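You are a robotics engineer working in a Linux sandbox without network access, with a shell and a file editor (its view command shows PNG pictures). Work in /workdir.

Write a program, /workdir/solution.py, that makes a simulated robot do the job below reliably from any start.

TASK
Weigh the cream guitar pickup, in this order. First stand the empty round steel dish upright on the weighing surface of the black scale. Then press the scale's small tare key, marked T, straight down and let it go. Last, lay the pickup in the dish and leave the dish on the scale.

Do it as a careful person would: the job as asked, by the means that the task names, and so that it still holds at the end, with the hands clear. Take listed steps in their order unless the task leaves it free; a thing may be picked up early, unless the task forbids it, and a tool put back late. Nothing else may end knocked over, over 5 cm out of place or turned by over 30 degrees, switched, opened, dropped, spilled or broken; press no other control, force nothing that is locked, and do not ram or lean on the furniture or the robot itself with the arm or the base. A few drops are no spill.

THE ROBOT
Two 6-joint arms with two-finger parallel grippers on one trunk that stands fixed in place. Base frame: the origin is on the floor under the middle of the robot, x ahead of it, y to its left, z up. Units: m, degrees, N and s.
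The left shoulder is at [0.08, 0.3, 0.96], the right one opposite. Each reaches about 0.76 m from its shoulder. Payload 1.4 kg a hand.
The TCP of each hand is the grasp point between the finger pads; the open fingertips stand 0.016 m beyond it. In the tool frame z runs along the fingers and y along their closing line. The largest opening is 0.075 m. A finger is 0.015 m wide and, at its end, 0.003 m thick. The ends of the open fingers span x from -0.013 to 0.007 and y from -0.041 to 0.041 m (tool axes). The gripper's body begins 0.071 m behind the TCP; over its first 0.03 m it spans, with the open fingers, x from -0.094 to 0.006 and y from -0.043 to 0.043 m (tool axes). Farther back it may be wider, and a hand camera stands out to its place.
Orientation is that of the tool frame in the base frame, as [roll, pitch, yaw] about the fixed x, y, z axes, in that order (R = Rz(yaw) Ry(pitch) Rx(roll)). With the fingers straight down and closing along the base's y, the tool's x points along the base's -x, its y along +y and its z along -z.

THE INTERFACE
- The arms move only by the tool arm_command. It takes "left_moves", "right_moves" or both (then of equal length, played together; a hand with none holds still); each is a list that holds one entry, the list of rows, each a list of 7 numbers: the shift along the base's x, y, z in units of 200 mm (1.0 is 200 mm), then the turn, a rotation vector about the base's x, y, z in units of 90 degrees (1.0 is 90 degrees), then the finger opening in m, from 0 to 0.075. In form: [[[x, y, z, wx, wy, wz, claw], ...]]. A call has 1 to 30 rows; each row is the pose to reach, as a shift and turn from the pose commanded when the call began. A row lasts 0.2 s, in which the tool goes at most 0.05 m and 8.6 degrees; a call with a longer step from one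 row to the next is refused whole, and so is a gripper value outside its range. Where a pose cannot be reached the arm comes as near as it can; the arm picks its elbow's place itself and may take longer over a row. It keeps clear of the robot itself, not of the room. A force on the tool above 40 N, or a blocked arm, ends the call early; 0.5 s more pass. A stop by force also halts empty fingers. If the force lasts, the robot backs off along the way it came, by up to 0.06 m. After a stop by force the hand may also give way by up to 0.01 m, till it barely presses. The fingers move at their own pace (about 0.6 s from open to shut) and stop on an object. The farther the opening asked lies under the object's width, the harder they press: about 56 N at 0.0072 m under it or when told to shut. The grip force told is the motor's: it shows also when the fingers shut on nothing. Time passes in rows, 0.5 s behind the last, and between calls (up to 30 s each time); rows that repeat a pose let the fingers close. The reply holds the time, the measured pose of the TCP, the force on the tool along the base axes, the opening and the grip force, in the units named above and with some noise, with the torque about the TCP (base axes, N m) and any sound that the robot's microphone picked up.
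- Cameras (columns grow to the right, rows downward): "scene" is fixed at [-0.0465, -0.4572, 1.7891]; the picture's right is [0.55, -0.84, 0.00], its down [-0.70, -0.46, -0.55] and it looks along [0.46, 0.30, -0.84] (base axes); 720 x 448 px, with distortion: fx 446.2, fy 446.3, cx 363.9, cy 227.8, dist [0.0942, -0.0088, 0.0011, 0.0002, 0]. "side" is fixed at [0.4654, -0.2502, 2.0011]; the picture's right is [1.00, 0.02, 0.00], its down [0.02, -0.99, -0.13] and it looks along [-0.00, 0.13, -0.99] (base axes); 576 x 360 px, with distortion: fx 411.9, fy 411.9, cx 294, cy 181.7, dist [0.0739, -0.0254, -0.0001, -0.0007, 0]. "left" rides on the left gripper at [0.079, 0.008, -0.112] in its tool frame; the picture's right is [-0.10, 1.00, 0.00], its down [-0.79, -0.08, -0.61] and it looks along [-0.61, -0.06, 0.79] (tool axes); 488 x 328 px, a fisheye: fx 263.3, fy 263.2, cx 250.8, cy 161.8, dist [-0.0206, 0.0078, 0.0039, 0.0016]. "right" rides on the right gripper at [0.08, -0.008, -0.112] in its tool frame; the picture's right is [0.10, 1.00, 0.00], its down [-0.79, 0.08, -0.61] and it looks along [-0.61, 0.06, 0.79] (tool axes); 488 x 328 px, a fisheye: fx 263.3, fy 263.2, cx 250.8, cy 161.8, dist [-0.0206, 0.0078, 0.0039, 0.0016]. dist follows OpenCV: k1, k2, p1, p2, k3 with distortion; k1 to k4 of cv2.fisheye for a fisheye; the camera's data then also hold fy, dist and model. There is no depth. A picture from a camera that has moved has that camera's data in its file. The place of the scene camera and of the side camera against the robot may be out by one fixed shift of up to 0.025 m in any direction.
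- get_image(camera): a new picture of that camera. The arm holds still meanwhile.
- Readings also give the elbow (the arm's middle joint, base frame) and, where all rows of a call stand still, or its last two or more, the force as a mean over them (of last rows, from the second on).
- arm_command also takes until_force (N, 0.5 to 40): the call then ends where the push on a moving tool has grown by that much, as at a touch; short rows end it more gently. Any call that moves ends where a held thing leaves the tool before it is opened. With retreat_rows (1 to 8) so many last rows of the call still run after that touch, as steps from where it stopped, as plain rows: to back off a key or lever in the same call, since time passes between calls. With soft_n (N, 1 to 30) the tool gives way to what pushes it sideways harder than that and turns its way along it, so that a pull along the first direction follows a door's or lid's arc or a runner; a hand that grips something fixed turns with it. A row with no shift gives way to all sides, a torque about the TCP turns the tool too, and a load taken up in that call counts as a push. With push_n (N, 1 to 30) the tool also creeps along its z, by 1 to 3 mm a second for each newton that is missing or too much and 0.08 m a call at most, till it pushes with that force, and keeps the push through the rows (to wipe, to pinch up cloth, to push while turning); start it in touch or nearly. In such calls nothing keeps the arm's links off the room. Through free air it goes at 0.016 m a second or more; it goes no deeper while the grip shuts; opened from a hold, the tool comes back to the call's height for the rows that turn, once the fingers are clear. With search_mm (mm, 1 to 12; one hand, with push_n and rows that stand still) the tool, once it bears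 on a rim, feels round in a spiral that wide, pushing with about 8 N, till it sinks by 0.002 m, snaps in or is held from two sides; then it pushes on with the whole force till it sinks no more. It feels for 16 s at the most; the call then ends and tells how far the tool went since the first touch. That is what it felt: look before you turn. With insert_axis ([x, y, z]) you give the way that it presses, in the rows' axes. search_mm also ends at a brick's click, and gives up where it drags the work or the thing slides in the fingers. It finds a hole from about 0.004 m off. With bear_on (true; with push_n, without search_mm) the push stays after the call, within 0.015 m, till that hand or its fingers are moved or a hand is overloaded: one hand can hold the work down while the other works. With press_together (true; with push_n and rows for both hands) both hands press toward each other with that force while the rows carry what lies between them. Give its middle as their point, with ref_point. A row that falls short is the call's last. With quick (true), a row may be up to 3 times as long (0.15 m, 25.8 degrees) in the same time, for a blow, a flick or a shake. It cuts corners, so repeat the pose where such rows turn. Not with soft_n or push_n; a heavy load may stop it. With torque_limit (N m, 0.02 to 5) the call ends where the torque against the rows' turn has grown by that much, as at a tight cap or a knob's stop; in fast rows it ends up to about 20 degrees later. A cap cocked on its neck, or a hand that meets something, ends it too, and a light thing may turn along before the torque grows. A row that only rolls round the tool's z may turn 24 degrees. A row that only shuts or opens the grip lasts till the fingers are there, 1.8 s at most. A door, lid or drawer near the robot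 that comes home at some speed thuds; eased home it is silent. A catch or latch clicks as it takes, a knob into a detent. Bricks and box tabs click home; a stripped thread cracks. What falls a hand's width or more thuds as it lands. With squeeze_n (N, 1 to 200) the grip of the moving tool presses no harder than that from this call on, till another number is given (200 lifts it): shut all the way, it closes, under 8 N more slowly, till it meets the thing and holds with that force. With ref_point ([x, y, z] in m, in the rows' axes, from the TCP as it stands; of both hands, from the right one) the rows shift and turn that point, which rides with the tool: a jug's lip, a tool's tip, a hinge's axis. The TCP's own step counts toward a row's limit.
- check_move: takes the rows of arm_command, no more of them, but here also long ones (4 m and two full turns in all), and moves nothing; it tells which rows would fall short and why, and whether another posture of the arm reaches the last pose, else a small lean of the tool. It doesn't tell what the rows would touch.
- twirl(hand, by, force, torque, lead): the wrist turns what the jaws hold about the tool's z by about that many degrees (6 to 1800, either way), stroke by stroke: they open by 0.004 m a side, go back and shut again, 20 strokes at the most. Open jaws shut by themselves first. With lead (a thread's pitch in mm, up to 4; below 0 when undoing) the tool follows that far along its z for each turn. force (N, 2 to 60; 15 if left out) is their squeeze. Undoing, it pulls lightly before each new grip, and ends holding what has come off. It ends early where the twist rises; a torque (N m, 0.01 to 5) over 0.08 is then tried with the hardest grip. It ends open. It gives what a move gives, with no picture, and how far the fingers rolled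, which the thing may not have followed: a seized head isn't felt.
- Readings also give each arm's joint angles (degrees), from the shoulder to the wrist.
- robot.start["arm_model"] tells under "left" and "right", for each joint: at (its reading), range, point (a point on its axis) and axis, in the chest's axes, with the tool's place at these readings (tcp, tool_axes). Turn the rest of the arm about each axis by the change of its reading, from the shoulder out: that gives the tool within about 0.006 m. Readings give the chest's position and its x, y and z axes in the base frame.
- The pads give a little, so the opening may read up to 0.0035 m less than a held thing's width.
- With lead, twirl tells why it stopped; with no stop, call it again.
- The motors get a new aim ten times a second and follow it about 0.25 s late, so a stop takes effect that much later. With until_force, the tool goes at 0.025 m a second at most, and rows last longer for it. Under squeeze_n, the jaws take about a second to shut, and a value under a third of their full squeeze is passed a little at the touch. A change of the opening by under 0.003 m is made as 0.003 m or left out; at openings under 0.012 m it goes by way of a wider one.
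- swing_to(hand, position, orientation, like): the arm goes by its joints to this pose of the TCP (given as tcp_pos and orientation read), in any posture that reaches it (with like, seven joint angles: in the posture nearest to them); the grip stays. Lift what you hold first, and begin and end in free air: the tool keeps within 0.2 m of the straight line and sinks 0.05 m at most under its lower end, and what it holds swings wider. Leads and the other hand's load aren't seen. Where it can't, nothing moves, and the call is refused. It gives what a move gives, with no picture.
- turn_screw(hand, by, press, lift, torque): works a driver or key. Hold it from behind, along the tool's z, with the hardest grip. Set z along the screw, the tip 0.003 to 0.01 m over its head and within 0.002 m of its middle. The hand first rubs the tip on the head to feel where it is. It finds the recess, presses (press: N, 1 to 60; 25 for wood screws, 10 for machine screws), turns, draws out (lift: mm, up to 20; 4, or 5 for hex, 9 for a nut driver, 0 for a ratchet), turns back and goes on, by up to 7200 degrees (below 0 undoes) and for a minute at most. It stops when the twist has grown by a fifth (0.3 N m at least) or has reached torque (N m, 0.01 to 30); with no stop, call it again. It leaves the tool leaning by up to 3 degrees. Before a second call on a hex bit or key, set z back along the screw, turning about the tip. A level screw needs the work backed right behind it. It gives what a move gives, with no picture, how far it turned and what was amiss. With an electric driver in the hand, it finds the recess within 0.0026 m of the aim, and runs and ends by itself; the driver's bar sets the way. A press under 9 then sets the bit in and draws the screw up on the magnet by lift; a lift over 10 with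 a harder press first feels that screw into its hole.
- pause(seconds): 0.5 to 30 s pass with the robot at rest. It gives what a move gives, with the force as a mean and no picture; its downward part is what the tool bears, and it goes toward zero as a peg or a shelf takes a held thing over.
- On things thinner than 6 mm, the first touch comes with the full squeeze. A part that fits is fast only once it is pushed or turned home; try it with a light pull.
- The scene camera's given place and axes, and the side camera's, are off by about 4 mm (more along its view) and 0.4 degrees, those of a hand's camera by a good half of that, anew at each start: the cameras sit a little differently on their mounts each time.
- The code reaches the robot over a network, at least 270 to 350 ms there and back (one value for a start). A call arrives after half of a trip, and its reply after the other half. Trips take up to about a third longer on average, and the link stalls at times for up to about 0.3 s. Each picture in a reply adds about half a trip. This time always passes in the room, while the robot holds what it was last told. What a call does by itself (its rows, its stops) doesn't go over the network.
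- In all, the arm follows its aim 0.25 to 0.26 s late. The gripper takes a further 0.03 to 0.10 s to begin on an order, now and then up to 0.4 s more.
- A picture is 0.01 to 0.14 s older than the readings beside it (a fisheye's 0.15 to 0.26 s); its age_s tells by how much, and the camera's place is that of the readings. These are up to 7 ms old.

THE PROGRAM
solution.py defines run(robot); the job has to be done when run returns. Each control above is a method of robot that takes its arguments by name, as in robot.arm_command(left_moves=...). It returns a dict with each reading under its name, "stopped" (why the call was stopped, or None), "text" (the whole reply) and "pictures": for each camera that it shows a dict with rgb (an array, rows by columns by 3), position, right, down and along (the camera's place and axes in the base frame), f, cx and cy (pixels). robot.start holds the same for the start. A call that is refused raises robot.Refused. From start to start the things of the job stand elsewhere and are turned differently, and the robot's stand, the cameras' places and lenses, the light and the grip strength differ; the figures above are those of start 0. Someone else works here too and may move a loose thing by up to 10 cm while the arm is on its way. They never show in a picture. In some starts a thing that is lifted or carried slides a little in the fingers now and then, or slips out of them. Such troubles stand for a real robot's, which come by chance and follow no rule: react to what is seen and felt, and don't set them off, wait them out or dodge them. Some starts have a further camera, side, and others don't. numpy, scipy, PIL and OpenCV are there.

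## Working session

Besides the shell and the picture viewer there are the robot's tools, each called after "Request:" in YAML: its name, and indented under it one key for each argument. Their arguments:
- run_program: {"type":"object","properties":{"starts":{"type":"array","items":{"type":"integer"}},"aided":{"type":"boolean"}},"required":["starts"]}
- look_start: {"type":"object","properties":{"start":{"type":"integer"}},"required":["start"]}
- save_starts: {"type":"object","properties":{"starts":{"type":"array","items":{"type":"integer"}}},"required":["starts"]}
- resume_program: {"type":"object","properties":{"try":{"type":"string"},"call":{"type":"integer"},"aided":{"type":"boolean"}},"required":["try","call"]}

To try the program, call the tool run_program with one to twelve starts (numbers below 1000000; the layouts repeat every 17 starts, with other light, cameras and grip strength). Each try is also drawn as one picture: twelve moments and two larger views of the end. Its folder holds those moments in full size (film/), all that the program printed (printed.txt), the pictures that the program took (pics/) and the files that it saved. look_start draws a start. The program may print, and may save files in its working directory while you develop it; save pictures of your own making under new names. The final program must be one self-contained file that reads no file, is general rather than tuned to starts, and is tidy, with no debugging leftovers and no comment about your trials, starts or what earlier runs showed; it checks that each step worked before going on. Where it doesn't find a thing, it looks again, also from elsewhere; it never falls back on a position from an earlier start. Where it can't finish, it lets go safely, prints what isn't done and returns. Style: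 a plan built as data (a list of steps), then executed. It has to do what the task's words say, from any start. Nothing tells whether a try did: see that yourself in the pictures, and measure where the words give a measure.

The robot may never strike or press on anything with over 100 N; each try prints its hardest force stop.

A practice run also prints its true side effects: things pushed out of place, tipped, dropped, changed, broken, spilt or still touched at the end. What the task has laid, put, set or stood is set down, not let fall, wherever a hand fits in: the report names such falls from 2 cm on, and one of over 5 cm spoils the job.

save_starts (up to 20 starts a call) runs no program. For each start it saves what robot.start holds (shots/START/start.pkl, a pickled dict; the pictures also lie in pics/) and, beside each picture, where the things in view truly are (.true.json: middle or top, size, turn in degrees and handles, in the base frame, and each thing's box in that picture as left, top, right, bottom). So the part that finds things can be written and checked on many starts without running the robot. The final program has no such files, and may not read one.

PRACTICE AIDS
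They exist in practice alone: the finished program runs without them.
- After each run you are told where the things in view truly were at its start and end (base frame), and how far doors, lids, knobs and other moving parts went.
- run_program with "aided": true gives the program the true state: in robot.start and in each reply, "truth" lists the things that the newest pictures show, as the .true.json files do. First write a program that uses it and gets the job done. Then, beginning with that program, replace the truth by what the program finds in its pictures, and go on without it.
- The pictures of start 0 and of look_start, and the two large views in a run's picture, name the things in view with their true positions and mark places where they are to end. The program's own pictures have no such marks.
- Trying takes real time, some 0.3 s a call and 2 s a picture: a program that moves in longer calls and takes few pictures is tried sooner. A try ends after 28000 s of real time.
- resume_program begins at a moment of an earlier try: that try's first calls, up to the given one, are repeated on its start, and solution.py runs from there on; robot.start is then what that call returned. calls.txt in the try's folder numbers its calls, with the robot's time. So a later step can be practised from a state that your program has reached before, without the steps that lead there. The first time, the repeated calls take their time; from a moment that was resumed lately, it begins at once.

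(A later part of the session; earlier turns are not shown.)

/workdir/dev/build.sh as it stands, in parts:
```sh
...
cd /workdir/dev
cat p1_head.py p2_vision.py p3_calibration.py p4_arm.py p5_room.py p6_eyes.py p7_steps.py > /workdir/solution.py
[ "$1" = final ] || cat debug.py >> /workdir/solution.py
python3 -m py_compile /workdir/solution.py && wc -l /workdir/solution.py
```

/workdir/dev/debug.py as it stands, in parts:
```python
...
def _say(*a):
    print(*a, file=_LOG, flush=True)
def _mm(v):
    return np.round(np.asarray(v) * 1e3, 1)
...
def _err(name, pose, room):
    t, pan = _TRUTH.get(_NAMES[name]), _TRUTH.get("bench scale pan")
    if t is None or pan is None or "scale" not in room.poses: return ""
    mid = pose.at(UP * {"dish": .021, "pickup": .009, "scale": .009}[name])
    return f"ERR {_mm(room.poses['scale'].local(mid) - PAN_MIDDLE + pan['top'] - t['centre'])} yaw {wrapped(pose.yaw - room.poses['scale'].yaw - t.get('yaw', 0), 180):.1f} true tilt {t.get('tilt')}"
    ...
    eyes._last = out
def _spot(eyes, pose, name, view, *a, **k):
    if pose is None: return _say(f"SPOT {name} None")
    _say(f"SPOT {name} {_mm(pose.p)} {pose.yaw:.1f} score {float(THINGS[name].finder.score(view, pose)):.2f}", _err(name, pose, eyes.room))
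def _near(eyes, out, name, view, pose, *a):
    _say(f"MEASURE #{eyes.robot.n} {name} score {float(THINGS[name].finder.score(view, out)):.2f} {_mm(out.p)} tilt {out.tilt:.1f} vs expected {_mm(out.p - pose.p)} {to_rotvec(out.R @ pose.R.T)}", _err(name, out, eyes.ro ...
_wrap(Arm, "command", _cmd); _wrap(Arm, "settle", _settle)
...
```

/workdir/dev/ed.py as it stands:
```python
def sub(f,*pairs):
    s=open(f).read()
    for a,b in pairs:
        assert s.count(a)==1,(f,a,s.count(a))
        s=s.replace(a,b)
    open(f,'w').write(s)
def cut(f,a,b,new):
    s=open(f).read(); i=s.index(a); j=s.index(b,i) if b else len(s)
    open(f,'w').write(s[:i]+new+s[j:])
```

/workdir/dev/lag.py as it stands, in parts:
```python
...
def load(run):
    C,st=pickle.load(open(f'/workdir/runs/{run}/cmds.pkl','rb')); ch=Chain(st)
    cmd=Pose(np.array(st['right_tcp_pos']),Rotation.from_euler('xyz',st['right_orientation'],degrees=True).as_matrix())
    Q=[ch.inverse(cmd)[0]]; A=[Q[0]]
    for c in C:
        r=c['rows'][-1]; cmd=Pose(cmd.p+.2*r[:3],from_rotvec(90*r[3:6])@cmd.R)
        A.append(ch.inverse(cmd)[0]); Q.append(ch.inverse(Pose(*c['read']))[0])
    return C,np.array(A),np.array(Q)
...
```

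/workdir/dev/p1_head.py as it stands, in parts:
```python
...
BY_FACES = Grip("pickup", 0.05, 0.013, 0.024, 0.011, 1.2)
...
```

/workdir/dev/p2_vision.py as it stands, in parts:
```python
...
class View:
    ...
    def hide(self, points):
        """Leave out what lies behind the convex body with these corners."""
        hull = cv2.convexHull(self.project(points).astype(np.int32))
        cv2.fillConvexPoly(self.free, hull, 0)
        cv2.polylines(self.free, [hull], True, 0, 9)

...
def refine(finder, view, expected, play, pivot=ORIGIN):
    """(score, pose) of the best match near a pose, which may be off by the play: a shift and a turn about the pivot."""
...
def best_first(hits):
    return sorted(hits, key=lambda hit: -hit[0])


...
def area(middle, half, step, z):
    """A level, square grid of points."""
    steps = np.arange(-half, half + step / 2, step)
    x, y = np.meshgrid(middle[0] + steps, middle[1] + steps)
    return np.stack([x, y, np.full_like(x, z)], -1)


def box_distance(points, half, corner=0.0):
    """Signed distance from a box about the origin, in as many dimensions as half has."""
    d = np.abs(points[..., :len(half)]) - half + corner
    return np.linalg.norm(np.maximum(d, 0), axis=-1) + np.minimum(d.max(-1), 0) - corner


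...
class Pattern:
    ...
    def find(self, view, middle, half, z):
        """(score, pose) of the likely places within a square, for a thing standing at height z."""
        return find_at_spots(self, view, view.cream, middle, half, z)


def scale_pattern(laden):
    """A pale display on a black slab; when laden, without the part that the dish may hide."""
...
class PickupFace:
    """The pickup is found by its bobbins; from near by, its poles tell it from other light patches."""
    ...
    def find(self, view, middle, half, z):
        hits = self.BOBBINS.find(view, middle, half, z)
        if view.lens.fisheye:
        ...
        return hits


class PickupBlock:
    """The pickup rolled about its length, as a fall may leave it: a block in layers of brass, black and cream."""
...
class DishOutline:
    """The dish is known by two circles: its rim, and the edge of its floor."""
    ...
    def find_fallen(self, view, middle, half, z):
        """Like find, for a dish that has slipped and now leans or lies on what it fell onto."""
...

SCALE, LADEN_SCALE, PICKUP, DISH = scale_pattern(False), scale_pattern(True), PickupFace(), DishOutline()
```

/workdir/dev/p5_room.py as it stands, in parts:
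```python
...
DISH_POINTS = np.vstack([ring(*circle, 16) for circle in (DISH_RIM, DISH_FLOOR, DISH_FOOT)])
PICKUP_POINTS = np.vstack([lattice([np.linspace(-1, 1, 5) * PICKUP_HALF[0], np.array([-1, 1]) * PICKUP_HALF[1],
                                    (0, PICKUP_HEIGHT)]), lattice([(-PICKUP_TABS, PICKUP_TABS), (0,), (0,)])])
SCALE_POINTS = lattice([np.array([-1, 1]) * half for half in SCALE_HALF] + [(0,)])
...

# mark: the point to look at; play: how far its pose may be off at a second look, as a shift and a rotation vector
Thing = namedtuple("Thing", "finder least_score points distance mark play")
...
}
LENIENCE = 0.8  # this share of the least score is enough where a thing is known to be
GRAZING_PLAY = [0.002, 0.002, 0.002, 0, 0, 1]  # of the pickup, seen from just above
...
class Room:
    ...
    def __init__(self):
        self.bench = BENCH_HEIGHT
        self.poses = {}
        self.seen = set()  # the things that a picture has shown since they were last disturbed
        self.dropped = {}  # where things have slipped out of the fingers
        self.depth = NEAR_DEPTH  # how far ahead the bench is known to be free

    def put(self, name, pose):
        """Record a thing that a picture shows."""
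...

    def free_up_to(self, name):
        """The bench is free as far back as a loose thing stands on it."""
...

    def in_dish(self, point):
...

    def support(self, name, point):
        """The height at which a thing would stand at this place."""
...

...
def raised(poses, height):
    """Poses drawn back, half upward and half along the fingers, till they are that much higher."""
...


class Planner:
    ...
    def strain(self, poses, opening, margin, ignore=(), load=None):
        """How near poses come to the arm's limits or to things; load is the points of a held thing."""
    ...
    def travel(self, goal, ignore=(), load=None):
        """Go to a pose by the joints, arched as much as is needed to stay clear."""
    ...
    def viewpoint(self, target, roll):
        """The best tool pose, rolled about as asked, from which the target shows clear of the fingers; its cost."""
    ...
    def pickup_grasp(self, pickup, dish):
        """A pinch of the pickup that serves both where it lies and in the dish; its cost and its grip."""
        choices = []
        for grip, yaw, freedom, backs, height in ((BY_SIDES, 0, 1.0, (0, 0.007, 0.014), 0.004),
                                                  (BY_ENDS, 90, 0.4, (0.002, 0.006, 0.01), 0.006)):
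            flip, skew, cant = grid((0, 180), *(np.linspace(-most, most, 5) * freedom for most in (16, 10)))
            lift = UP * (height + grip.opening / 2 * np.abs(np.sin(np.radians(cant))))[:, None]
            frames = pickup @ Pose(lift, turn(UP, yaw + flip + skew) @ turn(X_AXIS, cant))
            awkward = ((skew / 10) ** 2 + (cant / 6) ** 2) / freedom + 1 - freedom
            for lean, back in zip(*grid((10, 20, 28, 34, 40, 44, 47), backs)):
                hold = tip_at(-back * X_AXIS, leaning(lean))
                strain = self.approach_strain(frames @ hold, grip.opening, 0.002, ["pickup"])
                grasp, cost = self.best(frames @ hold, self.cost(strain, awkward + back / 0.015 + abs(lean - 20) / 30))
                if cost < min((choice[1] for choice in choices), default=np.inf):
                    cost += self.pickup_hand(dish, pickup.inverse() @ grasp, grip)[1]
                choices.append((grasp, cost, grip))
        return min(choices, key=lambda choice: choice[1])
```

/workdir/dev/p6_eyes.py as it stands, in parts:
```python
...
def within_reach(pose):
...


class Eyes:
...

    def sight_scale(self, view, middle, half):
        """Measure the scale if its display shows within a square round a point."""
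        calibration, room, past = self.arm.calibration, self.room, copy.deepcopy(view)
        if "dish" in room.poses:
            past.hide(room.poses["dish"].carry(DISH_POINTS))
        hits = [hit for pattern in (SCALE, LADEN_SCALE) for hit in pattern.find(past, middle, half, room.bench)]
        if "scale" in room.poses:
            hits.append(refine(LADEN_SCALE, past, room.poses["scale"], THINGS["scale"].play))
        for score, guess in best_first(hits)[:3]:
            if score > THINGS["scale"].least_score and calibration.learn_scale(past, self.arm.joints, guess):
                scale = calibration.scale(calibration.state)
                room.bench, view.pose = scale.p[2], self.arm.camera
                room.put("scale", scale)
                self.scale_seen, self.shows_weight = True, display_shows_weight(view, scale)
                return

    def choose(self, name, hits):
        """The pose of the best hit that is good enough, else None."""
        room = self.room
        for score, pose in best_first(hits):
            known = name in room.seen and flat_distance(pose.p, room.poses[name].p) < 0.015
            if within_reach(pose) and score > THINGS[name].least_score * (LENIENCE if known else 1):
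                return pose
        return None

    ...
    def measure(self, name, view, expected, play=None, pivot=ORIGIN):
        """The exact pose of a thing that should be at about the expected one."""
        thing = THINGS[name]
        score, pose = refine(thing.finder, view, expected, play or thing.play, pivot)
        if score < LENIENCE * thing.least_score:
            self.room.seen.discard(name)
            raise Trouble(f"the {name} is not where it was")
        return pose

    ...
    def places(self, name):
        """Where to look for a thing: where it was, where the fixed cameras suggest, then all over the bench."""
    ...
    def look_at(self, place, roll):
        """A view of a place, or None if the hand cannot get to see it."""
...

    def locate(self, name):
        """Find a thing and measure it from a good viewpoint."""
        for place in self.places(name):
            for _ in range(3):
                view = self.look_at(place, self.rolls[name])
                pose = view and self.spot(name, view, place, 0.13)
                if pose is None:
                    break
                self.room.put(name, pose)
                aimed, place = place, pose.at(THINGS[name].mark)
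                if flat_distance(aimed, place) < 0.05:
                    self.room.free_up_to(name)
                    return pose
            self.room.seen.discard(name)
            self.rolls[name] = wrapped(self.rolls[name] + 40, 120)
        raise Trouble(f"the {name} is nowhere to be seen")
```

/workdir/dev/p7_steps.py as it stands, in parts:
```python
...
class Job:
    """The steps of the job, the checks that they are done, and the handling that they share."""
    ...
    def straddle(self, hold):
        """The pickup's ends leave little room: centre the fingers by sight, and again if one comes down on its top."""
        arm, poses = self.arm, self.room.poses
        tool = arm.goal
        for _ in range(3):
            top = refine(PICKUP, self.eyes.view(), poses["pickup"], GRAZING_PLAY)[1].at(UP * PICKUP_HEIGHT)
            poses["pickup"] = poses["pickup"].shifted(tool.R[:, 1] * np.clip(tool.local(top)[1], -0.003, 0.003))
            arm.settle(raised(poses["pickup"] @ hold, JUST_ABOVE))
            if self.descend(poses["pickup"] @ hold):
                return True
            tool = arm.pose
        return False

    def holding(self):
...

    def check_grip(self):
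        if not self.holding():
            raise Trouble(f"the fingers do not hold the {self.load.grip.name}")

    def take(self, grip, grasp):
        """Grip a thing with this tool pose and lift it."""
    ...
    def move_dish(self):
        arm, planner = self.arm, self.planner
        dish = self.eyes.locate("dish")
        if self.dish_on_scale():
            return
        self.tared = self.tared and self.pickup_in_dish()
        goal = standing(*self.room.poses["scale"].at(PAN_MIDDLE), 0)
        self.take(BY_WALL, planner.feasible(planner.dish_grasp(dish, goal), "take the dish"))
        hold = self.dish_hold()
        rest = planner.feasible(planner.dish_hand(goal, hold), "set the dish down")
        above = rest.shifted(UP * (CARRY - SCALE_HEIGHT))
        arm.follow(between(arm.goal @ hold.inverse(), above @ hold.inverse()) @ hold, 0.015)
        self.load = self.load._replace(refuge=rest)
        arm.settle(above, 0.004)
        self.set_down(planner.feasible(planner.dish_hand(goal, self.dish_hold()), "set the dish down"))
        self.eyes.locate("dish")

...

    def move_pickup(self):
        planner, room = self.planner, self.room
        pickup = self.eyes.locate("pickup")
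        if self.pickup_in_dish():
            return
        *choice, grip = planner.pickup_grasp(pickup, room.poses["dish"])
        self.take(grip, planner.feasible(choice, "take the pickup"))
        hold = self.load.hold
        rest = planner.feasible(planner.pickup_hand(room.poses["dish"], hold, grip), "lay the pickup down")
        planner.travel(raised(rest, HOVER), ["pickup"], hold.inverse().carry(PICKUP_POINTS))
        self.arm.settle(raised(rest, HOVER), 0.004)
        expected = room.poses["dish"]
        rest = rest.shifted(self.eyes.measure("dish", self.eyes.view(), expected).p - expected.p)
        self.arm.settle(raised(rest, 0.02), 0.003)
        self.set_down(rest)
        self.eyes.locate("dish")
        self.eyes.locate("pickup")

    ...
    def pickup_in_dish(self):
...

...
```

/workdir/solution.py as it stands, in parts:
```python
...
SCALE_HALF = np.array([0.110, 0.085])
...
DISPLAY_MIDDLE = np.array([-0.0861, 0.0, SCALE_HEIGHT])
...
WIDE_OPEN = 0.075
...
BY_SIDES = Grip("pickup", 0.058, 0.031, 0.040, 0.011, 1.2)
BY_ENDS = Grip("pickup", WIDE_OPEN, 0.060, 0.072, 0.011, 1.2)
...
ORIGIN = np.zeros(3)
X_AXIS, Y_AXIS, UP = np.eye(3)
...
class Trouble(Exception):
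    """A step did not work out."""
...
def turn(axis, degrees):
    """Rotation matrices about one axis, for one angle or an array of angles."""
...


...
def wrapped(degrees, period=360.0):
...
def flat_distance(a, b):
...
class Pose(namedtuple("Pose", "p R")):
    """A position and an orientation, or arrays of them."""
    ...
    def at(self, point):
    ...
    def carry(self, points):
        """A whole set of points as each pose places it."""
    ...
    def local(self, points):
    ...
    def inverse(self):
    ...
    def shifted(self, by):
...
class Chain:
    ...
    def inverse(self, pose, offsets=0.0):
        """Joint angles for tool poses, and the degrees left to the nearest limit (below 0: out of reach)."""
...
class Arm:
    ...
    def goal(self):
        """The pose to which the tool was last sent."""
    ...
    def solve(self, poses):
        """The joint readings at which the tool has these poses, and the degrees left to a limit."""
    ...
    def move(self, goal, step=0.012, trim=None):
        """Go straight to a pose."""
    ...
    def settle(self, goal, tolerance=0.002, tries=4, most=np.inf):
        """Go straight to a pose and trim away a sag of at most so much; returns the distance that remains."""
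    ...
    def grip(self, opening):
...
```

View /workdir/view/s.png

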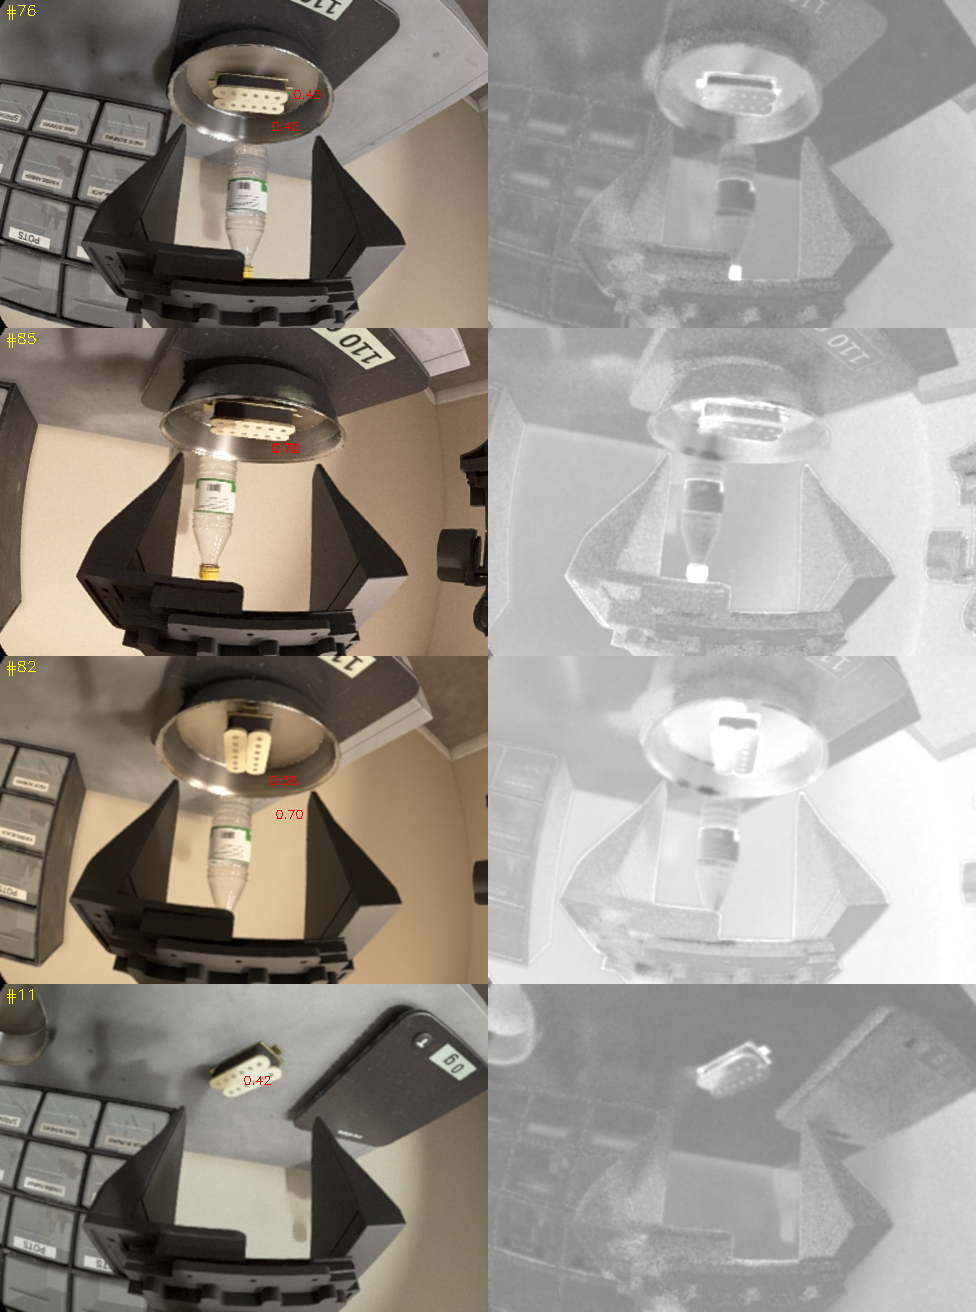

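```bash
cd /workdir/dev; cat > e2.py <<'E'
from ed import *
cut('p5_room.py','# mark: the point to look at','LENIENCE =','''# A way to pinch the pickup: the yaw of the closing line from across it, the share of the usual deviations allowed,
# how far the fingertips may stay short of its middle, and their height.
Pinch = namedtuple("Pinch", "grip yaw freedom backs height")
ACROSS = Pinch(BY_SIDES, 0, 1.0, (0, 0.007, 0.014), 0.004)
LENGTHWISE = Pinch(BY_ENDS, 90, 0.4, (0.002, 0.006, 0.01), 0.006)
ON_EDGE = Pinch(BY_FACES, 0, 1.5, (-0.007, 0, 0.007), 0.014), Pinch(BY_ENDS, 90, 0.4, (-0.005, -0.002), 0.024)

# mark: the point to look at; play: how far its pose may be off at a second look, as a shift and a rotation vector
Thing = namedtuple("Thing", "finder least_score points distance mark play pinches", defaults=[None])
THINGS = {
    "scale": Thing(SCALE, 0.6, SCALE_POINTS, scale_distance, 0.6 * DISPLAY_MIDDLE, [0.006, 0.006, 0, 0, 0, 2]),
    "dish": Thing(DISH, 0.43, DISH_POINTS, dish_distance, ORIGIN, [0.004, 0.004, 0.002, 0.7, 0.7, 0]),
    "pickup": Thing(PICKUP, 0.55, PICKUP_POINTS, pickup_distance, ORIGIN, [0.004, 0.004, 0, 0, 0, 3],
                    (ACROSS, LENGTHWISE)),
}
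TUMBLED_PICKUPS = [THINGS["pickup"]._replace(finder=PickupBlock(roll), least_score=0.68, pinches=pinches)
                   for roll, pinches in ((90, ON_EDGE), (180, [ACROSS]))]
''')
sub('p5_room.py',
('''        self.poses = {}
''','''        self.things, self.poses = dict(THINGS), {}
'''),
('self.dropped = {}  # where things have slipped out of the fingers','self.released = {}  # where things have left the fingers'),
('''        for grip, yaw, freedom, backs, height in ((BY_SIDES, 0, 1.0, (0, 0.007, 0.014), 0.004),
                                                  (BY_ENDS, 90, 0.4, (0.002, 0.006, 0.01), 0.006)):
''','''        for grip, yaw, freedom, backs, height in self.room.things["pickup"].pinches:
'''),
('awkward + back / 0.015 + abs(lean - 20) / 30))','awkward + abs(back) / 0.015 + abs(lean - 20) / 30))'),
)
sub('p2_vision.py',('SCALE, LADEN_SCALE, PICKUP, DISH = scale_pattern(False), scale_pattern(True), PickupFace(), DishOutline()',
'SCALE, LADEN_SCALE, DISH = scale_pattern(False), scale_pattern(True), DishOutline()\nPICKUP, UPRIGHT_BLOCK = PickupFace(), PickupBlock(0)'))
cut('p6_eyes.py','    def sight_scale','        hits = [hit for pattern','''    def past_dish(self, view):
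        """The view without the dish, which hides and mirrors other things."""
        past = copy.deepcopy(view)
        if "dish" in self.room.poses:
            past.hide(self.room.poses["dish"].carry(DISH_POINTS))
        return past

    def sight_scale(self, view, middle, half):
        """Measure the scale if its display shows within a square round a point."""
        calibration, room, past = self.arm.calibration, self.room, self.past_dish(view)
''')
cut('p6_eyes.py','    def choose','        score, pose = refine(thing.finder','''    def hits(self, name, finder, view, near, half):
        """(score, pose) of the likely places within a square round a point, on whatever would bear the thing there."""
        room = self.room
        levels = {room.support(name, point) for point in area(near, half, half / 3, 0).reshape(-1, 3)}
        return [hit for z in levels for hit in finder.find(view, near, half, z) if room.support(name, hit[1].p) == z]

    def choose(self, name, hits):
        """The pose of the best hit that is good enough, else None."""
        room = self.room
        for score, pose in best_first(hits):
            known = name in room.seen and flat_distance(pose.p, room.poses[name].p) < 0.015
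            if within_reach(pose) and score > room.things[name].least_score * (LENIENCE if known else 1):
                return pose
        return None

    def tumbled_pickup(self, view, near, half):
        """The pose of the pickup if it lies within the square other than upright; the room notes in what way."""
        view = self.past_dish(view)
        upright = max((hit[0] for hit in self.hits("pickup", UPRIGHT_BLOCK, view, near, half)), default=0)
        for score, pose, thing in best_first((*hit, thing) for thing in TUMBLED_PICKUPS
                                             for hit in self.hits("pickup", thing.finder, view, near, half)):
            if within_reach(pose) and score > max(thing.least_score, upright):
                self.room.things["pickup"] = thing
                return pose
        return None

    def spot(self, name, view, near, half):
        """The pose of a thing if the view shows it within a square round a point, else None."""
        room = self.room
        if name == "scale":
            if not self.scale_seen:
                self.sight_scale(view, near, half + 0.03)
            return room.poses["scale"] if self.scale_seen else None
        room.things[name] = THINGS[name]
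        pose = self.choose(name, self.hits(name, THINGS[name].finder, view, near, half))
        if name not in room.released:
            return pose
        if name == "dish":
            return pose or self.choose(name, DISH.find_fallen(view, room.released[name], 0.06, room.bench))
        return self.tumbled_pickup(view, *((pose.p, 0.04) if pose else (near, half))) or pose

    def measure(self, name, view, expected, play=None, pivot=ORIGIN):
        """The exact pose of a thing that should be at about the expected one."""
        thing = self.room.things[name]
''')
cut('p6_eyes.py','    def locate',None,'''    def sight(self, name, place):
        """Look for a thing round a place, and again if it lies off to a side; returns its pose or None."""
        for _ in range(3):
            view = self.look_at(place, self.rolls[name])
            pose = view and self.spot(name, view, place, 0.13)
            if pose is None:
                break
            self.room.put(name, pose)
            aimed, place = place, pose.at(THINGS[name].mark)
            if flat_distance(aimed, place) < 0.05:
                self.room.free_up_to(name)
                return pose
        self.room.seen.discard(name)
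        self.rolls[name] = wrapped(self.rolls[name] + 40, 120)
        return None

    def locate(self, name):
        """Find a thing and measure it from a good viewpoint."""
        for place in self.places(name):
            if pose := self.sight(name, place):
                return pose
        raise Trouble(f"the {name} is nowhere to be seen")
''')
sub('p7_steps.py',
('''        tool = arm.goal
''','''        tool, finder = arm.goal, self.room.things["pickup"].finder
'''),
('refine(PICKUP, self','refine(finder, self'),
('''        if not self.holding():
            room.dropped[grip.name] = thing.p
''','''        room.released[grip.name] = thing.p
'''),
('''    def move_pickup(self):
        planner, room = self.planner, self.room
        pickup = self.eyes.locate("pickup")
        if self.pickup_in_dish():
            return
        *choice, grip = planner.pickup_grasp(pickup, room.poses["dish"])
''','''    def find_pickup(self):
        """A pickup that has tumbled in the shiny dish cannot be made out; then the display tells that it is there."""
        eyes, last = self.eyes, self.room.poses["pickup"]
        if self.room.in_dish(last.p):
            if any(eyes.sight("pickup", last.p) for _ in range(2)):
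                return
            eyes.locate("scale")
            if eyes.shows_weight:
                self.room.put("pickup", last)
                return
        eyes.locate("pickup")

    def move_pickup(self):
        planner, room = self.planner, self.room
        self.find_pickup()
        if self.pickup_in_dish():
            return
        *choice, grip = planner.pickup_grasp(room.poses["pickup"], room.poses["dish"])
'''),
('''        self.eyes.locate("dish")
        self.eyes.locate("pickup")
''','''        self.eyes.locate("dish")
        self.find_pickup()
'''))
sub('debug.py',
('score {float(THINGS[name].finder.score(view, pose)):.2f}", _err(name, pose, eyes.room))','score {float(eyes.room.things[name].finder.score(view, pose)):.2f}", _posture(name, eyes.room), _err(name, pose, eyes.room))'),
('float(THINGS[name].finder.score(view, out))','float(eyes.room.things[name].finder.score(view, out))'),
('def _spot(','def _posture(name, room):\n    return {id(t): n for t, n in zip(TUMBLED_PICKUPS, ("SIDE", "BACK"))}.get(id(room.things[name]), "")\ndef _spot('))
E
python3 e2.py
cat > hook_tumble.py <<'E'


# ======== development only: drop the pickup once, rolled about its length, to test the recovery
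_JOB, _DONE = [], []
_init = Job.__init__
def _init2(self, robot):
    _init(self, robot); _JOB.append(self)
Job.__init__ = _init2
_rng = np.random.default_rng()
_take = Job.take
def _take2(job, grip, grasp):
    _take(job, grip, grasp)
    if grip.name != "pickup" or _DONE: return
    _DONE.append(1)
    arm, room, hold = job.arm, job.room, job.load.hold
    n = 6000
    mid = np.column_stack([_rng.uniform(0.5, 0.68, n), _rng.uniform(-0.45, 0.0, n), room.bench + _rng.uniform(0.03, 0.07, n)])
    if _WHERE == "dish":
        mid = room.poses["dish"].p + np.column_stack([_rng.uniform(-.02, .02, n), _rng.uniform(-.02, .02, n), _rng.uniform(0.04, 0.09, n)])
    roll = _rng.choice([-1, 1], n) * _rng.uniform(*_ROLL, n)
    poses = Pose(mid, turn(UP, _rng.uniform(0, 360, n)) @ turn(X_AXIS, roll)) @ Pose(-UP * 0.009, np.eye(3)) @ hold
    ok = job.planner.strain(poses, WIDE_OPEN, 0.01, ["pickup"], hold.inverse().carry(PICKUP_POINTS)) < 0.3
    if _WHERE != "dish":
        ok &= box_distance(room.poses["scale"].local(mid), SCALE_HALF) > 0.04
        ok &= mid[:, 0] < room.depth - 0.02
    ok &= np.abs(arm.solve(poses)[0] - arm.joints).max(-1) < 110
    if not ok.any(): return _say("DROP impossible")
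    k = np.argmax(ok)
    _say(f"DROP at {_mm(mid[k])} roll {roll[k]:.0f} of {ok.sum()}")
    arm.move(raised(arm.goal, 0.04)); job.planner.travel(poses.take(k).shifted(UP * 0.05), ["pickup"], hold.inverse().carry(PICKUP_POINTS)); arm.settle(poses.take(k), 0.004)
    arm.grip(min(arm.gap + 0.02, WIDE_OPEN)); arm.move(arm.goal.shifted(UP * 0.03), 0.012, np.zeros(6)); arm.grip(0.0)
    raise Trouble("dropped on purpose")
Job.take = _take2
E
./build.sh; cat hook_tumble.py >> ../solution.py; echo '_WHERE, _ROLL = "bench", (70, 100)' >> ../solution.py; python3 -c "
import sys; sys.path.insert(0,'/workdir'); import os; os.chdir('/tmp'); import solution"
```

```text
1576 /workdir/solution.py
```

Request:
run_program:
  starts: [151,152,153,154,155,156]
  aided: true

```text
start 151: the program ran to its end; ended at 321 s after 138 calls; force stops 0; side effects: none; picture: runs/024_start151/film.png
truly, at the start (base frame, m): steel parts dish middle [0.629, -0.303, 0.921], turned -45.0 degrees; bench scale pan top [0.608, 0.011, 0.918], turned -90.0 degrees; bench scale tare button middle [0.504, -0.044, 0.919], slid to -0.0 (shut 0.0, open 0.002); cream humbucker pickup middle [0.694, -0.154, 0.909], turned -167.0 degrees; parts dish top [0.629, -0.303, 0.914], turned -45.0 degrees; bench scale middle [0.59, 0.011, 0.909], turned -90.0 degrees; bottom left parts cabinet drawer middle [0.813, -0.264, 0.929], slid to 0.0 (shut 0.0, open 0.125); bottom second parts cabinet drawer middle [0.813, -0.361, 0.929], slid to 0.0 (shut 0.0, open 0.125); third left parts cabinet drawer middle [0.813, -0.264, 1.002], slid to 0.0 (shut 0.0, open 0.125); third second parts cabinet drawer middle [0.813, -0.361, 1.002], slid to 0.0 (shut 0.0, open 0.125); right cupboard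 door middle [0.457, -0.425, 0.47], turned to 0.0 degrees (shut 0.0, open 105.0); tremolo spring middle [0.8, -0.482, 0.916], turned -171.0 degrees; spare bridge post middle [0.8, -0.459, 0.995], turned -171.0 degrees; tremolo spring middle [0.812, -0.458, 0.916], turned -180.0 degrees; bottom third parts cabinet drawer middle [0.813, -0.458, 0.929], slid to 0.0 (shut 0.0, open 0.125); spare bridge post middle [0.812, -0.435, 0.995], turned 180.0 degrees
truly, at the end (base frame, m): steel parts dish middle [0.608, 0.014, 0.939], turned 11.0 degrees; bench scale pan top [0.608, 0.011, 0.918], turned -90.0 degrees; bench scale tare button middle [0.504, -0.044, 0.919], slid to -0.0 (shut 0.0, open 0.002); cream humbucker pickup middle [0.607, 0.011, 0.941], turned -150.0 degrees; parts dish top [0.608, 0.014, 0.932], turned 11.0 degrees; bench scale middle [0.59, 0.011, 0.909], turned -90.0 degrees; amber control knob middle [0.795, -0.362, 0.993], turned -180.0 degrees; black control knob middle [0.794, -0.265, 0.993], turned -180.0 degrees; third second parts cabinet drawer middle [0.813, -0.361, 1.002], slid to 0.0 (shut 0.0, open 0.125); second second parts cabinet drawer middle [0.813, -0.361, 1.075], slid to 0.0 (shut 0.0, open 0.125); third left parts cabinet drawer middle [0.813, -0.264, 1.002], slid to 0.0 (shut 0.0, open 0.125); second left parts cabinet drawer middle [0.813, -0.264, 1.075], slid to 0.0 (shut 0.0, open 0.125); bottom second parts cabinet drawer middle [0.813, -0.361, 0.929], slid to 0.0 (shut 0.0, open 0.125); third third parts cabinet drawer middle [0.813, -0.458, 1.002], slid to 0.0 (shut 0.0, open 0.125); top second parts cabinet drawer middle [0.813, -0.361, 1.148], slid to 0.0 (shut 0.0, open 0.125); second third parts cabinet drawer middle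 [0.813, -0.458, 1.075], slid to 0.0 (shut 0.0, open 0.125)
truly, parts that move: bench scale tare button slides from 0 (shut) to 2 (open) mm: -0 at the start, -0 to 2 on the way, -0 at the end; bottom left parts cabinet drawer slides from 0 (shut) to 125 (open) mm: 0 at the start, 0 to 0 on the way, 0 at the end; bottom second parts cabinet drawer slides from 0 (shut) to 125 (open) mm: 0 at the start, 0 to 0 on the way, 0 at the end; third left parts cabinet drawer slides from 0 (shut) to 125 (open) mm: 0 at the start, 0 to 0 on the way, 0 at the end; third second parts cabinet drawer slides from 0 (shut) to 125 (open) mm: 0 at the start, 0 to 0 on the way, 0 at the end; right cupboard door turns from 0 (shut) to 105 (open) degrees: 0 at the start, 0 to 0 on the way, 0 at the end; bottom third parts cabinet drawer slides from 0 (shut) to 125 (open) mm: 0 at the start, 0 to 0 on the way, 0 at the end; second left parts cabinet drawer slides from 0 (shut) to 125 (open) mm: 0 at the start, 0 to 0 on the way, 0 at the end
Trying to stand the dish on the scale: the dish is not where it was.
Trying to lay the pickup in the dish: dropped on purpose.
Done: the pickup lies in the dish on the tared scale.

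start 152: the program ran to its end; ended at 735 s after 185 calls; force stops 0; side effects: none; picture: runs/024_start152/film.png
truly, at the start (base frame, m): steel parts dish middle [0.57, -0.362, 0.921], turned -96.0 degrees; bench scale pan top [0.664, -0.02, 0.918], turned -90.0 degrees; bench scale tare button middle [0.56, -0.075, 0.919], slid to -0.0 (shut 0.0, open 0.002); cream humbucker pickup middle [0.693, -0.285, 0.909], turned 90.0 degrees; parts dish top [0.57, -0.362, 0.914], turned -96.0 degrees; bench scale middle [0.646, -0.02, 0.909], turned -90.0 degrees
truly, at the end (base frame, m): steel parts dish middle [0.664, -0.022, 0.939], turned -97.0 degrees; bench scale pan top [0.664, -0.02, 0.918], turned -90.0 degrees; bench scale tare button middle [0.56, -0.075, 0.919], slid to -0.0 (shut 0.0, open 0.002); cream humbucker pickup middle [0.665, -0.024, 0.941], turned -155.0 degrees; parts dish top [0.664, -0.022, 0.932], turned -97.0 degrees; amber control knob middle [0.795, -0.362, 0.993], turned -180.0 degrees; bench scale middle [0.646, -0.02, 0.909], turned -90.0 degrees; third second parts cabinet drawer middle [0.813, -0.361, 1.002], slid to 0.0 (shut 0.0, open 0.125); second second parts cabinet drawer middle [0.813, -0.361, 1.075], slid to 0.0 (shut 0.0, open 0.125); third left parts cabinet drawer middle [0.813, -0.264, 1.002], slid to 0.0 (shut 0.0, open 0.125); second left parts cabinet drawer middle [0.813, -0.264, 1.075], slid to 0.0 (shut 0.0, open 0.125); bottom second parts cabinet drawer middle [0.813, -0.361, 0.929], slid to 0.0 (shut 0.0, open 0.125); third third parts cabinet drawer middle [0.813, -0.458, 1.002], slid to 0.0 (shut 0.0, open 0.125); second third parts cabinet drawer middle [0.813, -0.458, 1.075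], slid to 0.0 (shut 0.0, open 0.125); top second parts cabinet drawer middle [0.813, -0.361, 1.148], slid to 0.0 (shut 0.0, open 0.125); bottom left parts cabinet drawer middle [0.813, -0.264, 0.929], slid to 0.0 (shut 0.0, open 0.125)
truly, parts that move: bench scale tare button slides from 0 (shut) to 2 (open) mm: -0 at the start, -0 to 2 on the way, -0 at the end; third second parts cabinet drawer slides from 0 (shut) to 125 (open) mm: 0 at the start, 0 to 0 on the way, 0 at the end; second second parts cabinet drawer slides from 0 (shut) to 125 (open) mm: 0 at the start, 0 to 0 on the way, 0 at the end; third left parts cabinet drawer slides from 0 (shut) to 125 (open) mm: 0 at the start, 0 to 0 on the way, 0 at the end; second left parts cabinet drawer slides from 0 (shut) to 125 (open) mm: 0 at the start, 0 to 0 on the way, 0 at the end; bottom second parts cabinet drawer slides from 0 (shut) to 125 (open) mm: 0 at the start, 0 to 0 on the way, 0 at the end; third third parts cabinet drawer slides from 0 (shut) to 125 (open) mm: 0 at the start, 0 to 0 on the way, 0 at the end; bottom left parts cabinet drawer slides from 0 (shut) to 125 (open) mm: 0 at the start, 0 to 0 on the way, 0 at the end
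Trying to lay the pickup in the dish: the move ended early: stopped in row 8 (right hand): the held thing left the tool; the commanded pose is now the measured one.
Trying to lay the pickup in the dish: dropped on purpose.
Trying to lay the pickup in the dish: the move ended early: stopped in row 8 (right hand): the held thing left the tool; the commanded pose is now the measured one.
Trying to lay the pickup in the dish: the pickup is nowhere to be seen.
Trying to lay the pickup in the dish: the pickup is nowhere to be seen.
Done: the pickup lies in the dish on the tared scale.

start 153: the program ran to its end; ended at 259 s after 107 calls; force stops 0; side effects: none; picture: runs/024_start153/film.png
truly, at the start (base frame, m): steel parts dish middle [0.529, -0.377, 0.921], turned -102.0 degrees; bench scale pan top [0.608, 0.03, 0.918], turned -90.0 degrees; bench scale tare button middle [0.504, -0.025, 0.919], slid to -0.0 (shut 0.0, open 0.002); cream humbucker pickup middle [0.644, -0.17, 0.909], turned 64.0 degrees; parts dish top [0.529, -0.377, 0.914], turned -102.0 degrees; bench scale middle [0.59, 0.03, 0.909], turned -90.0 degrees
truly, at the end (base frame, m): steel parts dish middle [0.607, 0.032, 0.939], turned -20.0 degrees; bench scale pan top [0.608, 0.03, 0.918], turned -90.0 degrees; bench scale tare button middle [0.504, -0.025, 0.919], slid to -0.0 (shut 0.0, open 0.002); cream humbucker pickup middle [0.617, 0.034, 0.941], turned 30.0 degrees; parts dish top [0.607, 0.032, 0.932], turned -20.0 degrees; bench scale middle [0.59, 0.03, 0.909], turned -90.0 degrees; amber control knob middle [0.795, -0.362, 0.993], turned -180.0 degrees; potentiometer middle [0.794, -0.362, 1.073], turned 180.0 degrees; potentiometer middle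 [0.794, -0.265, 1.073], turned 180.0 degrees; black control knob middle [0.794, -0.265, 0.993], turned -180.0 degrees; neck screw middle [0.778, -0.268, 0.915], turned -171.0 degrees; third second parts cabinet drawer middle [0.813, -0.361, 1.002], slid to 0.0 (shut 0.0, open 0.125); second second parts cabinet drawer middle [0.813, -0.361, 1.075], slid to 0.0 (shut 0.0, open 0.125); spare bridge post middle [0.8, -0.459, 0.995], turned -171.0 degrees; third left parts cabinet drawer middle [0.813, -0.264, 1.002], slid to 0.0 (shut 0.0, open 0.125); second left parts cabinet drawer middle [0.813, -0.264, 1.075], slid to 0.0 (shut 0.0, open 0.125)
truly, parts that move: bench scale tare button slides from 0 (shut) to 2 (open) mm: -0 at the start, -0 to 2 on the way, -0 at the end; third second parts cabinet drawer slides from 0 (shut) to 125 (open) mm: 0 at the start, 0 to 0 on the way, 0 at the end; second second parts cabinet drawer slides from 0 (shut) to 125 (open) mm: 0 at the start, 0 to 0 on the way, 0 at the end; third left parts cabinet drawer slides from 0 (shut) to 125 (open) mm: 0 at the start, 0 to 0 on the way, 0 at the end; second left parts cabinet drawer slides from 0 (shut) to 125 (open) mm: 0 at the start, 0 to 0 on the way, 0 at the end; bottom left parts cabinet drawer slides from 0 (shut) to 125 (open) mm: 0 at the start, 0 to 0 on the way, 0 at the end; top left parts cabinet drawer slides from 0 (shut) to 125 (open) mm: 0 at the start, 0 to 0 on the way, 0 at the end; third third parts cabinet drawer slides from 0 (shut) to 125 (open) mm: 0 at the start, 0 to 0 on the way, 0 at the end
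Trying to lay the pickup in the dish: dropped on purpose.
Done: the pickup lies in the dish on the tared scale.

start 154: the program ran to its end; ended at 1189 s after 226 calls; force stops 0; side effects: cream humbucker pickup was let fall 3 cm into its place; picture: runs/024_start154/film.png
truly, at the start (base frame, m): steel parts dish middle [0.636, -0.367, 0.921], turned -14.0 degrees; bench scale pan top [0.608, 0.016, 0.918], turned -90.0 degrees; bench scale tare button middle [0.504, -0.039, 0.919], slid to -0.0 (shut 0.0, open 0.002); cream humbucker pickup middle [0.687, -0.21, 0.909], turned 98.0 degrees; parts dish top [0.636, -0.367, 0.914], turned -14.0 degrees; bench scale middle [0.59, 0.016, 0.909], turned -90.0 degrees
truly, at the end (base frame, m): steel parts dish middle [0.61, 0.021, 0.939], turned 40.0 degrees; bench scale pan top [0.608, 0.016, 0.918], turned -90.0 degrees; bench scale tare button middle [0.504, -0.039, 0.919], slid to -0.0 (shut 0.0, open 0.002); cream humbucker pickup middle [0.523, -0.287, 0.909], turned -136.0 degrees; parts dish top [0.61, 0.021, 0.932], turned 40.0 degrees; bench scale middle [0.59, 0.016, 0.909], turned -90.0 degrees; amber control knob middle [0.795, -0.362, 0.993], turned -180.0 degrees; third second parts cabinet drawer middle [0.813, -0.361, 1.002], slid to 0.0 (shut 0.0, open 0.125); second second parts cabinet drawer middle [0.813, -0.361, 1.075], slid to 0.0 (shut 0.0, open 0.125); third left parts cabinet drawer middle [0.813, -0.264, 1.002], slid to 0.0 (shut 0.0, open 0.125); bottom second parts cabinet drawer middle [0.813, -0.361, 0.929], slid to 0.0 (shut 0.0, open 0.125); second left parts cabinet drawer middle [0.813, -0.264, 1.075], slid to 0.0 (shut 0.0, open 0.125);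 third third parts cabinet drawer middle [0.813, -0.458, 1.002], slid to 0.0 (shut 0.0, open 0.125); second third parts cabinet drawer middle [0.813, -0.458, 1.075], slid to 0.0 (shut 0.0, open 0.125); top second parts cabinet drawer middle [0.813, -0.361, 1.148], slid to 0.0 (shut 0.0, open 0.125); bottom left parts cabinet drawer middle [0.813, -0.264, 0.929], slid to 0.0 (shut 0.0, open 0.125)
truly, parts that move: bench scale tare button slides from 0 (shut) to 2 (open) mm: -0 at the start, -0 to 2 on the way, -0 at the end; third second parts cabinet drawer slides from 0 (shut) to 125 (open) mm: 0 at the start, 0 to 0 on the way, 0 at the end; second second parts cabinet drawer slides from 0 (shut) to 125 (open) mm: 0 at the start, 0 to 0 on the way, 0 at the end; third left parts cabinet drawer slides from 0 (shut) to 125 (open) mm: 0 at the start, 0 to 0 on the way, 0 at the end; second left parts cabinet drawer slides from 0 (shut) to 125 (open) mm: 0 at the start, 0 to 0 on the way, 0 at the end; bottom second parts cabinet drawer slides from 0 (shut) to 125 (open) mm: 0 at the start, 0 to 0 on the way, 0 at the end; bottom left parts cabinet drawer slides from 0 (shut) to 125 (open) mm: 0 at the start, 0 to 0 on the way, 0 at the end; top left parts cabinet drawer slides from 0 (shut) to 125 (open) mm: 0 at the start, 0 to 0 on the way, 0 at the end
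Trying to stand the dish on the scale: the dish is not where it was.
Trying to lay the pickup in the dish: dropped on purpose.
Trying to lay the pickup in the dish: the pickup is nowhere to be seen.
Trying to lay the pickup in the dish: the pickup is nowhere to be seen.
Trying to lay the pickup in the dish: the pickup is nowhere to be seen.
Trying to lay the pickup in the dish: the pickup is nowhere to be seen.
Trying to lay the pickup in the dish: the pickup is nowhere to be seen.
Trying to lay the pickup in the dish: the pickup is nowhere to be seen.
Trying to lay the pickup in the dish: the pickup is nowhere to be seen.
Not done: lay the pickup in the dish

start 155: the program ran to its end; ended at 1126 s after 200 calls; force stops 0; side effects: none; picture: runs/024_start155/film.png
truly, at the start (base frame, m): steel parts dish middle [0.536, -0.453, 0.921], turned 103.0 degrees; bench scale pan top [0.608, -0.138, 0.918], turned -90.0 degrees; bench scale tare button middle [0.504, -0.193, 0.919], slid to -0.0 (shut 0.0, open 0.002); cream humbucker pickup middle [0.596, -0.29, 0.909], turned -56.0 degrees; parts dish top [0.536, -0.453, 0.914], turned 103.0 degrees
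truly, at the end (base frame, m): steel parts dish middle [0.606, -0.14, 0.939], turned 139.0 degrees; bench scale pan top [0.608, -0.138, 0.918], turned -90.0 degrees; bench scale tare button middle [0.504, -0.193, 0.919], slid to -0.0 (shut 0.0, open 0.002); cream humbucker pickup middle [0.618, -0.141, 0.941], turned 17.0 degrees; parts dish top [0.606, -0.14, 0.932], turned 139.0 degrees; bench scale middle [0.59, -0.138, 0.909], turned -90.0 degrees; black control knob middle [0.794, -0.265, 0.993], turned -180.0 degrees; third second parts cabinet drawer middle [0.813, -0.361, 1.002], slid to 0.0 (shut 0.0, open 0.125); second second parts cabinet drawer middle [0.813, -0.361, 1.075], slid to 0.0 (shut 0.0, open 0.125); third left parts cabinet drawer middle [0.813, -0.264, 1.002], slid to 0.0 (shut 0.0, open 0.125); bottom second parts cabinet drawer middle [0.813, -0.361, 0.929], slid to 0.0 (shut 0.0, open 0.125); second left parts cabinet drawer middle [0.813, -0.264, 1.075], slid to 0.0 (shut 0.0, open 0.125); third third parts cabinet drawer middle [0.813, -0.458, 1.002], slid to 0.0 (shut 0.0, open 0.125); second third parts cabinet drawer middle [0.813, -0.458, 1.075], slid to 0.0 (shut 0.0, open 0.125); top second parts cabinet drawer middle [0.813, -0.361, 1.148], slid to 0.0 (shut 0.0, open 0.125); bottom left parts cabinet drawer middle [0.813, -0.264, 0.929], slid to 0.0 (shut 0.0, open 0.125)
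truly, parts that move: bench scale tare button slides from 0 (shut) to 2 (open) mm: -0 at the start, -0 to 2 on the way, -0 at the end; third second parts cabinet drawer slides from 0 (shut) to 125 (open) mm: 0 at the start, 0 to 0 on the way, 0 at the end; second second parts cabinet drawer slides from 0 (shut) to 125 (open) mm: 0 at the start, 0 to 0 on the way, 0 at the end; third left parts cabinet drawer slides from 0 (shut) to 125 (open) mm: 0 at the start, 0 to 0 on the way, 0 at the end; second left parts cabinet drawer slides from 0 (shut) to 125 (open) mm: 0 at the start, 0 to 0 on the way, 0 at the end; bottom second parts cabinet drawer slides from 0 (shut) to 125 (open) mm: 0 at the start, 0 to 0 on the way, 0 at the end; third third parts cabinet drawer slides from 0 (shut) to 125 (open) mm: 0 at the start, 0 to 0 on the way, 0 at the end; bottom left parts cabinet drawer slides from 0 (shut) to 125 (open) mm: 0 at the start, 0 to 0 on the way, 0 at the end
Trying to lay the pickup in the dish: dropped on purpose.
Trying to lay the pickup in the dish: the pickup is nowhere to be seen.
Trying to lay the pickup in the dish: the pickup is nowhere to be seen.
Trying to lay the pickup in the dish: the pickup is nowhere to be seen.
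Trying to lay the pickup in the dish: the pickup is nowhere to be seen.
Done: the pickup lies in the dish on the tared scale.

start 156: the program ran to its end; ended at 1406 s after 239 calls; force stops 0; side effects: cream humbucker pickup was let fall 4 cm into its place; picture: runs/024_start156/film.png
truly, at the start (base frame, m): steel parts dish middle [0.589, -0.345, 0.921], turned 10.0 degrees; bench scale pan top [0.608, 0.019, 0.918], turned -90.0 degrees; bench scale tare button middle [0.504, -0.036, 0.919], slid to -0.0 (shut 0.0, open 0.002); cream humbucker pickup middle [0.532, -0.194, 0.909], turned 104.0 degrees; parts dish top [0.589, -0.345, 0.914], turned 10.0 degrees; bench scale middle [0.59, 0.019, 0.909], turned -90.0 degrees
truly, at the end (base frame, m): steel parts dish middle [0.608, 0.018, 0.939], turned 66.0 degrees; bench scale pan top [0.608, 0.019, 0.918], turned -90.0 degrees; bench scale tare button middle [0.504, -0.036, 0.919], slid to -0.0 (shut 0.0, open 0.002); cream humbucker pickup middle [0.462, -0.379, 0.909], turned -162.0 degrees; parts dish top [0.608, 0.018, 0.932], turned 66.0 degrees; bench scale middle [0.59, 0.019, 0.909], turned -90.0 degrees; potentiometer middle [0.794, -0.362, 1.073], turned 180.0 degrees; amber control knob middle [0.795, -0.362, 0.993], turned -180.0 degrees; potentiometer middle [0.794, -0.265, 1.073], turned 180.0 degrees; black control knob middle [0.794, -0.265, 0.993], turned -180.0 degrees; neck screw middle [0.778, -0.268, 0.915], turned -171.0 degrees; third second parts cabinet drawer middle [0.813, -0.361, 1.002], slid to 0.0 (shut 0.0, open 0.125); second second parts cabinet drawer middle [0.813, -0.361, 1.075], slid to 0.0 (shut 0.0, open 0.125); third left parts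 cabinet drawer middle [0.813, -0.264, 1.002], slid to 0.0 (shut 0.0, open 0.125); second left parts cabinet drawer middle [0.813, -0.264, 1.075], slid to 0.0 (shut 0.0, open 0.125); bottom second parts cabinet drawer middle [0.813, -0.361, 0.929], slid to 0.0 (shut 0.0, open 0.125)
truly, parts that move: bench scale tare button slides from 0 (shut) to 2 (open) mm: -0 at the start, -0 to 2 on the way, -0 at the end; third second parts cabinet drawer slides from 0 (shut) to 125 (open) mm: 0 at the start, 0 to 0 on the way, 0 at the end; second second parts cabinet drawer slides from 0 (shut) to 125 (open) mm: 0 at the start, 0 to 0 on the way, 0 at the end; third left parts cabinet drawer slides from 0 (shut) to 125 (open) mm: 0 at the start, 0 to 0 on the way, 0 at the end; second left parts cabinet drawer slides from 0 (shut) to 125 (open) mm: 0 at the start, 0 to 0 on the way, 0 at the end; bottom second parts cabinet drawer slides from 0 (shut) to 125 (open) mm: 0 at the start, 0 to 0 on the way, 0 at the end; bottom left parts cabinet drawer slides from 0 (shut) to 125 (open) mm: 0 at the start, 0 to 0 on the way, 0 at the end; top left parts cabinet drawer slides from 0 (shut) to 125 (open) mm: 0 at the start, 0 to 0 on the way, 0 at the end
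Trying to lay the pickup in the dish: dropped on purpose.
Trying to lay the pickup in the dish: the pickup is nowhere to be seen.
Trying to lay the pickup in the dish: the pickup is nowhere to be seen.
Trying to lay the pickup in the dish: the pickup is nowhere to be seen.
Trying to lay the pickup in the dish: the pickup is nowhere to be seen.
Trying to lay the pickup in the dish: the pickup is nowhere to be seen.
Trying to lay the pickup in the dish: the pickup is nowhere to be seen.
Trying to lay the pickup in the dish: the pickup is nowhere to be seen.
Not done: lay the pickup in the dish
```

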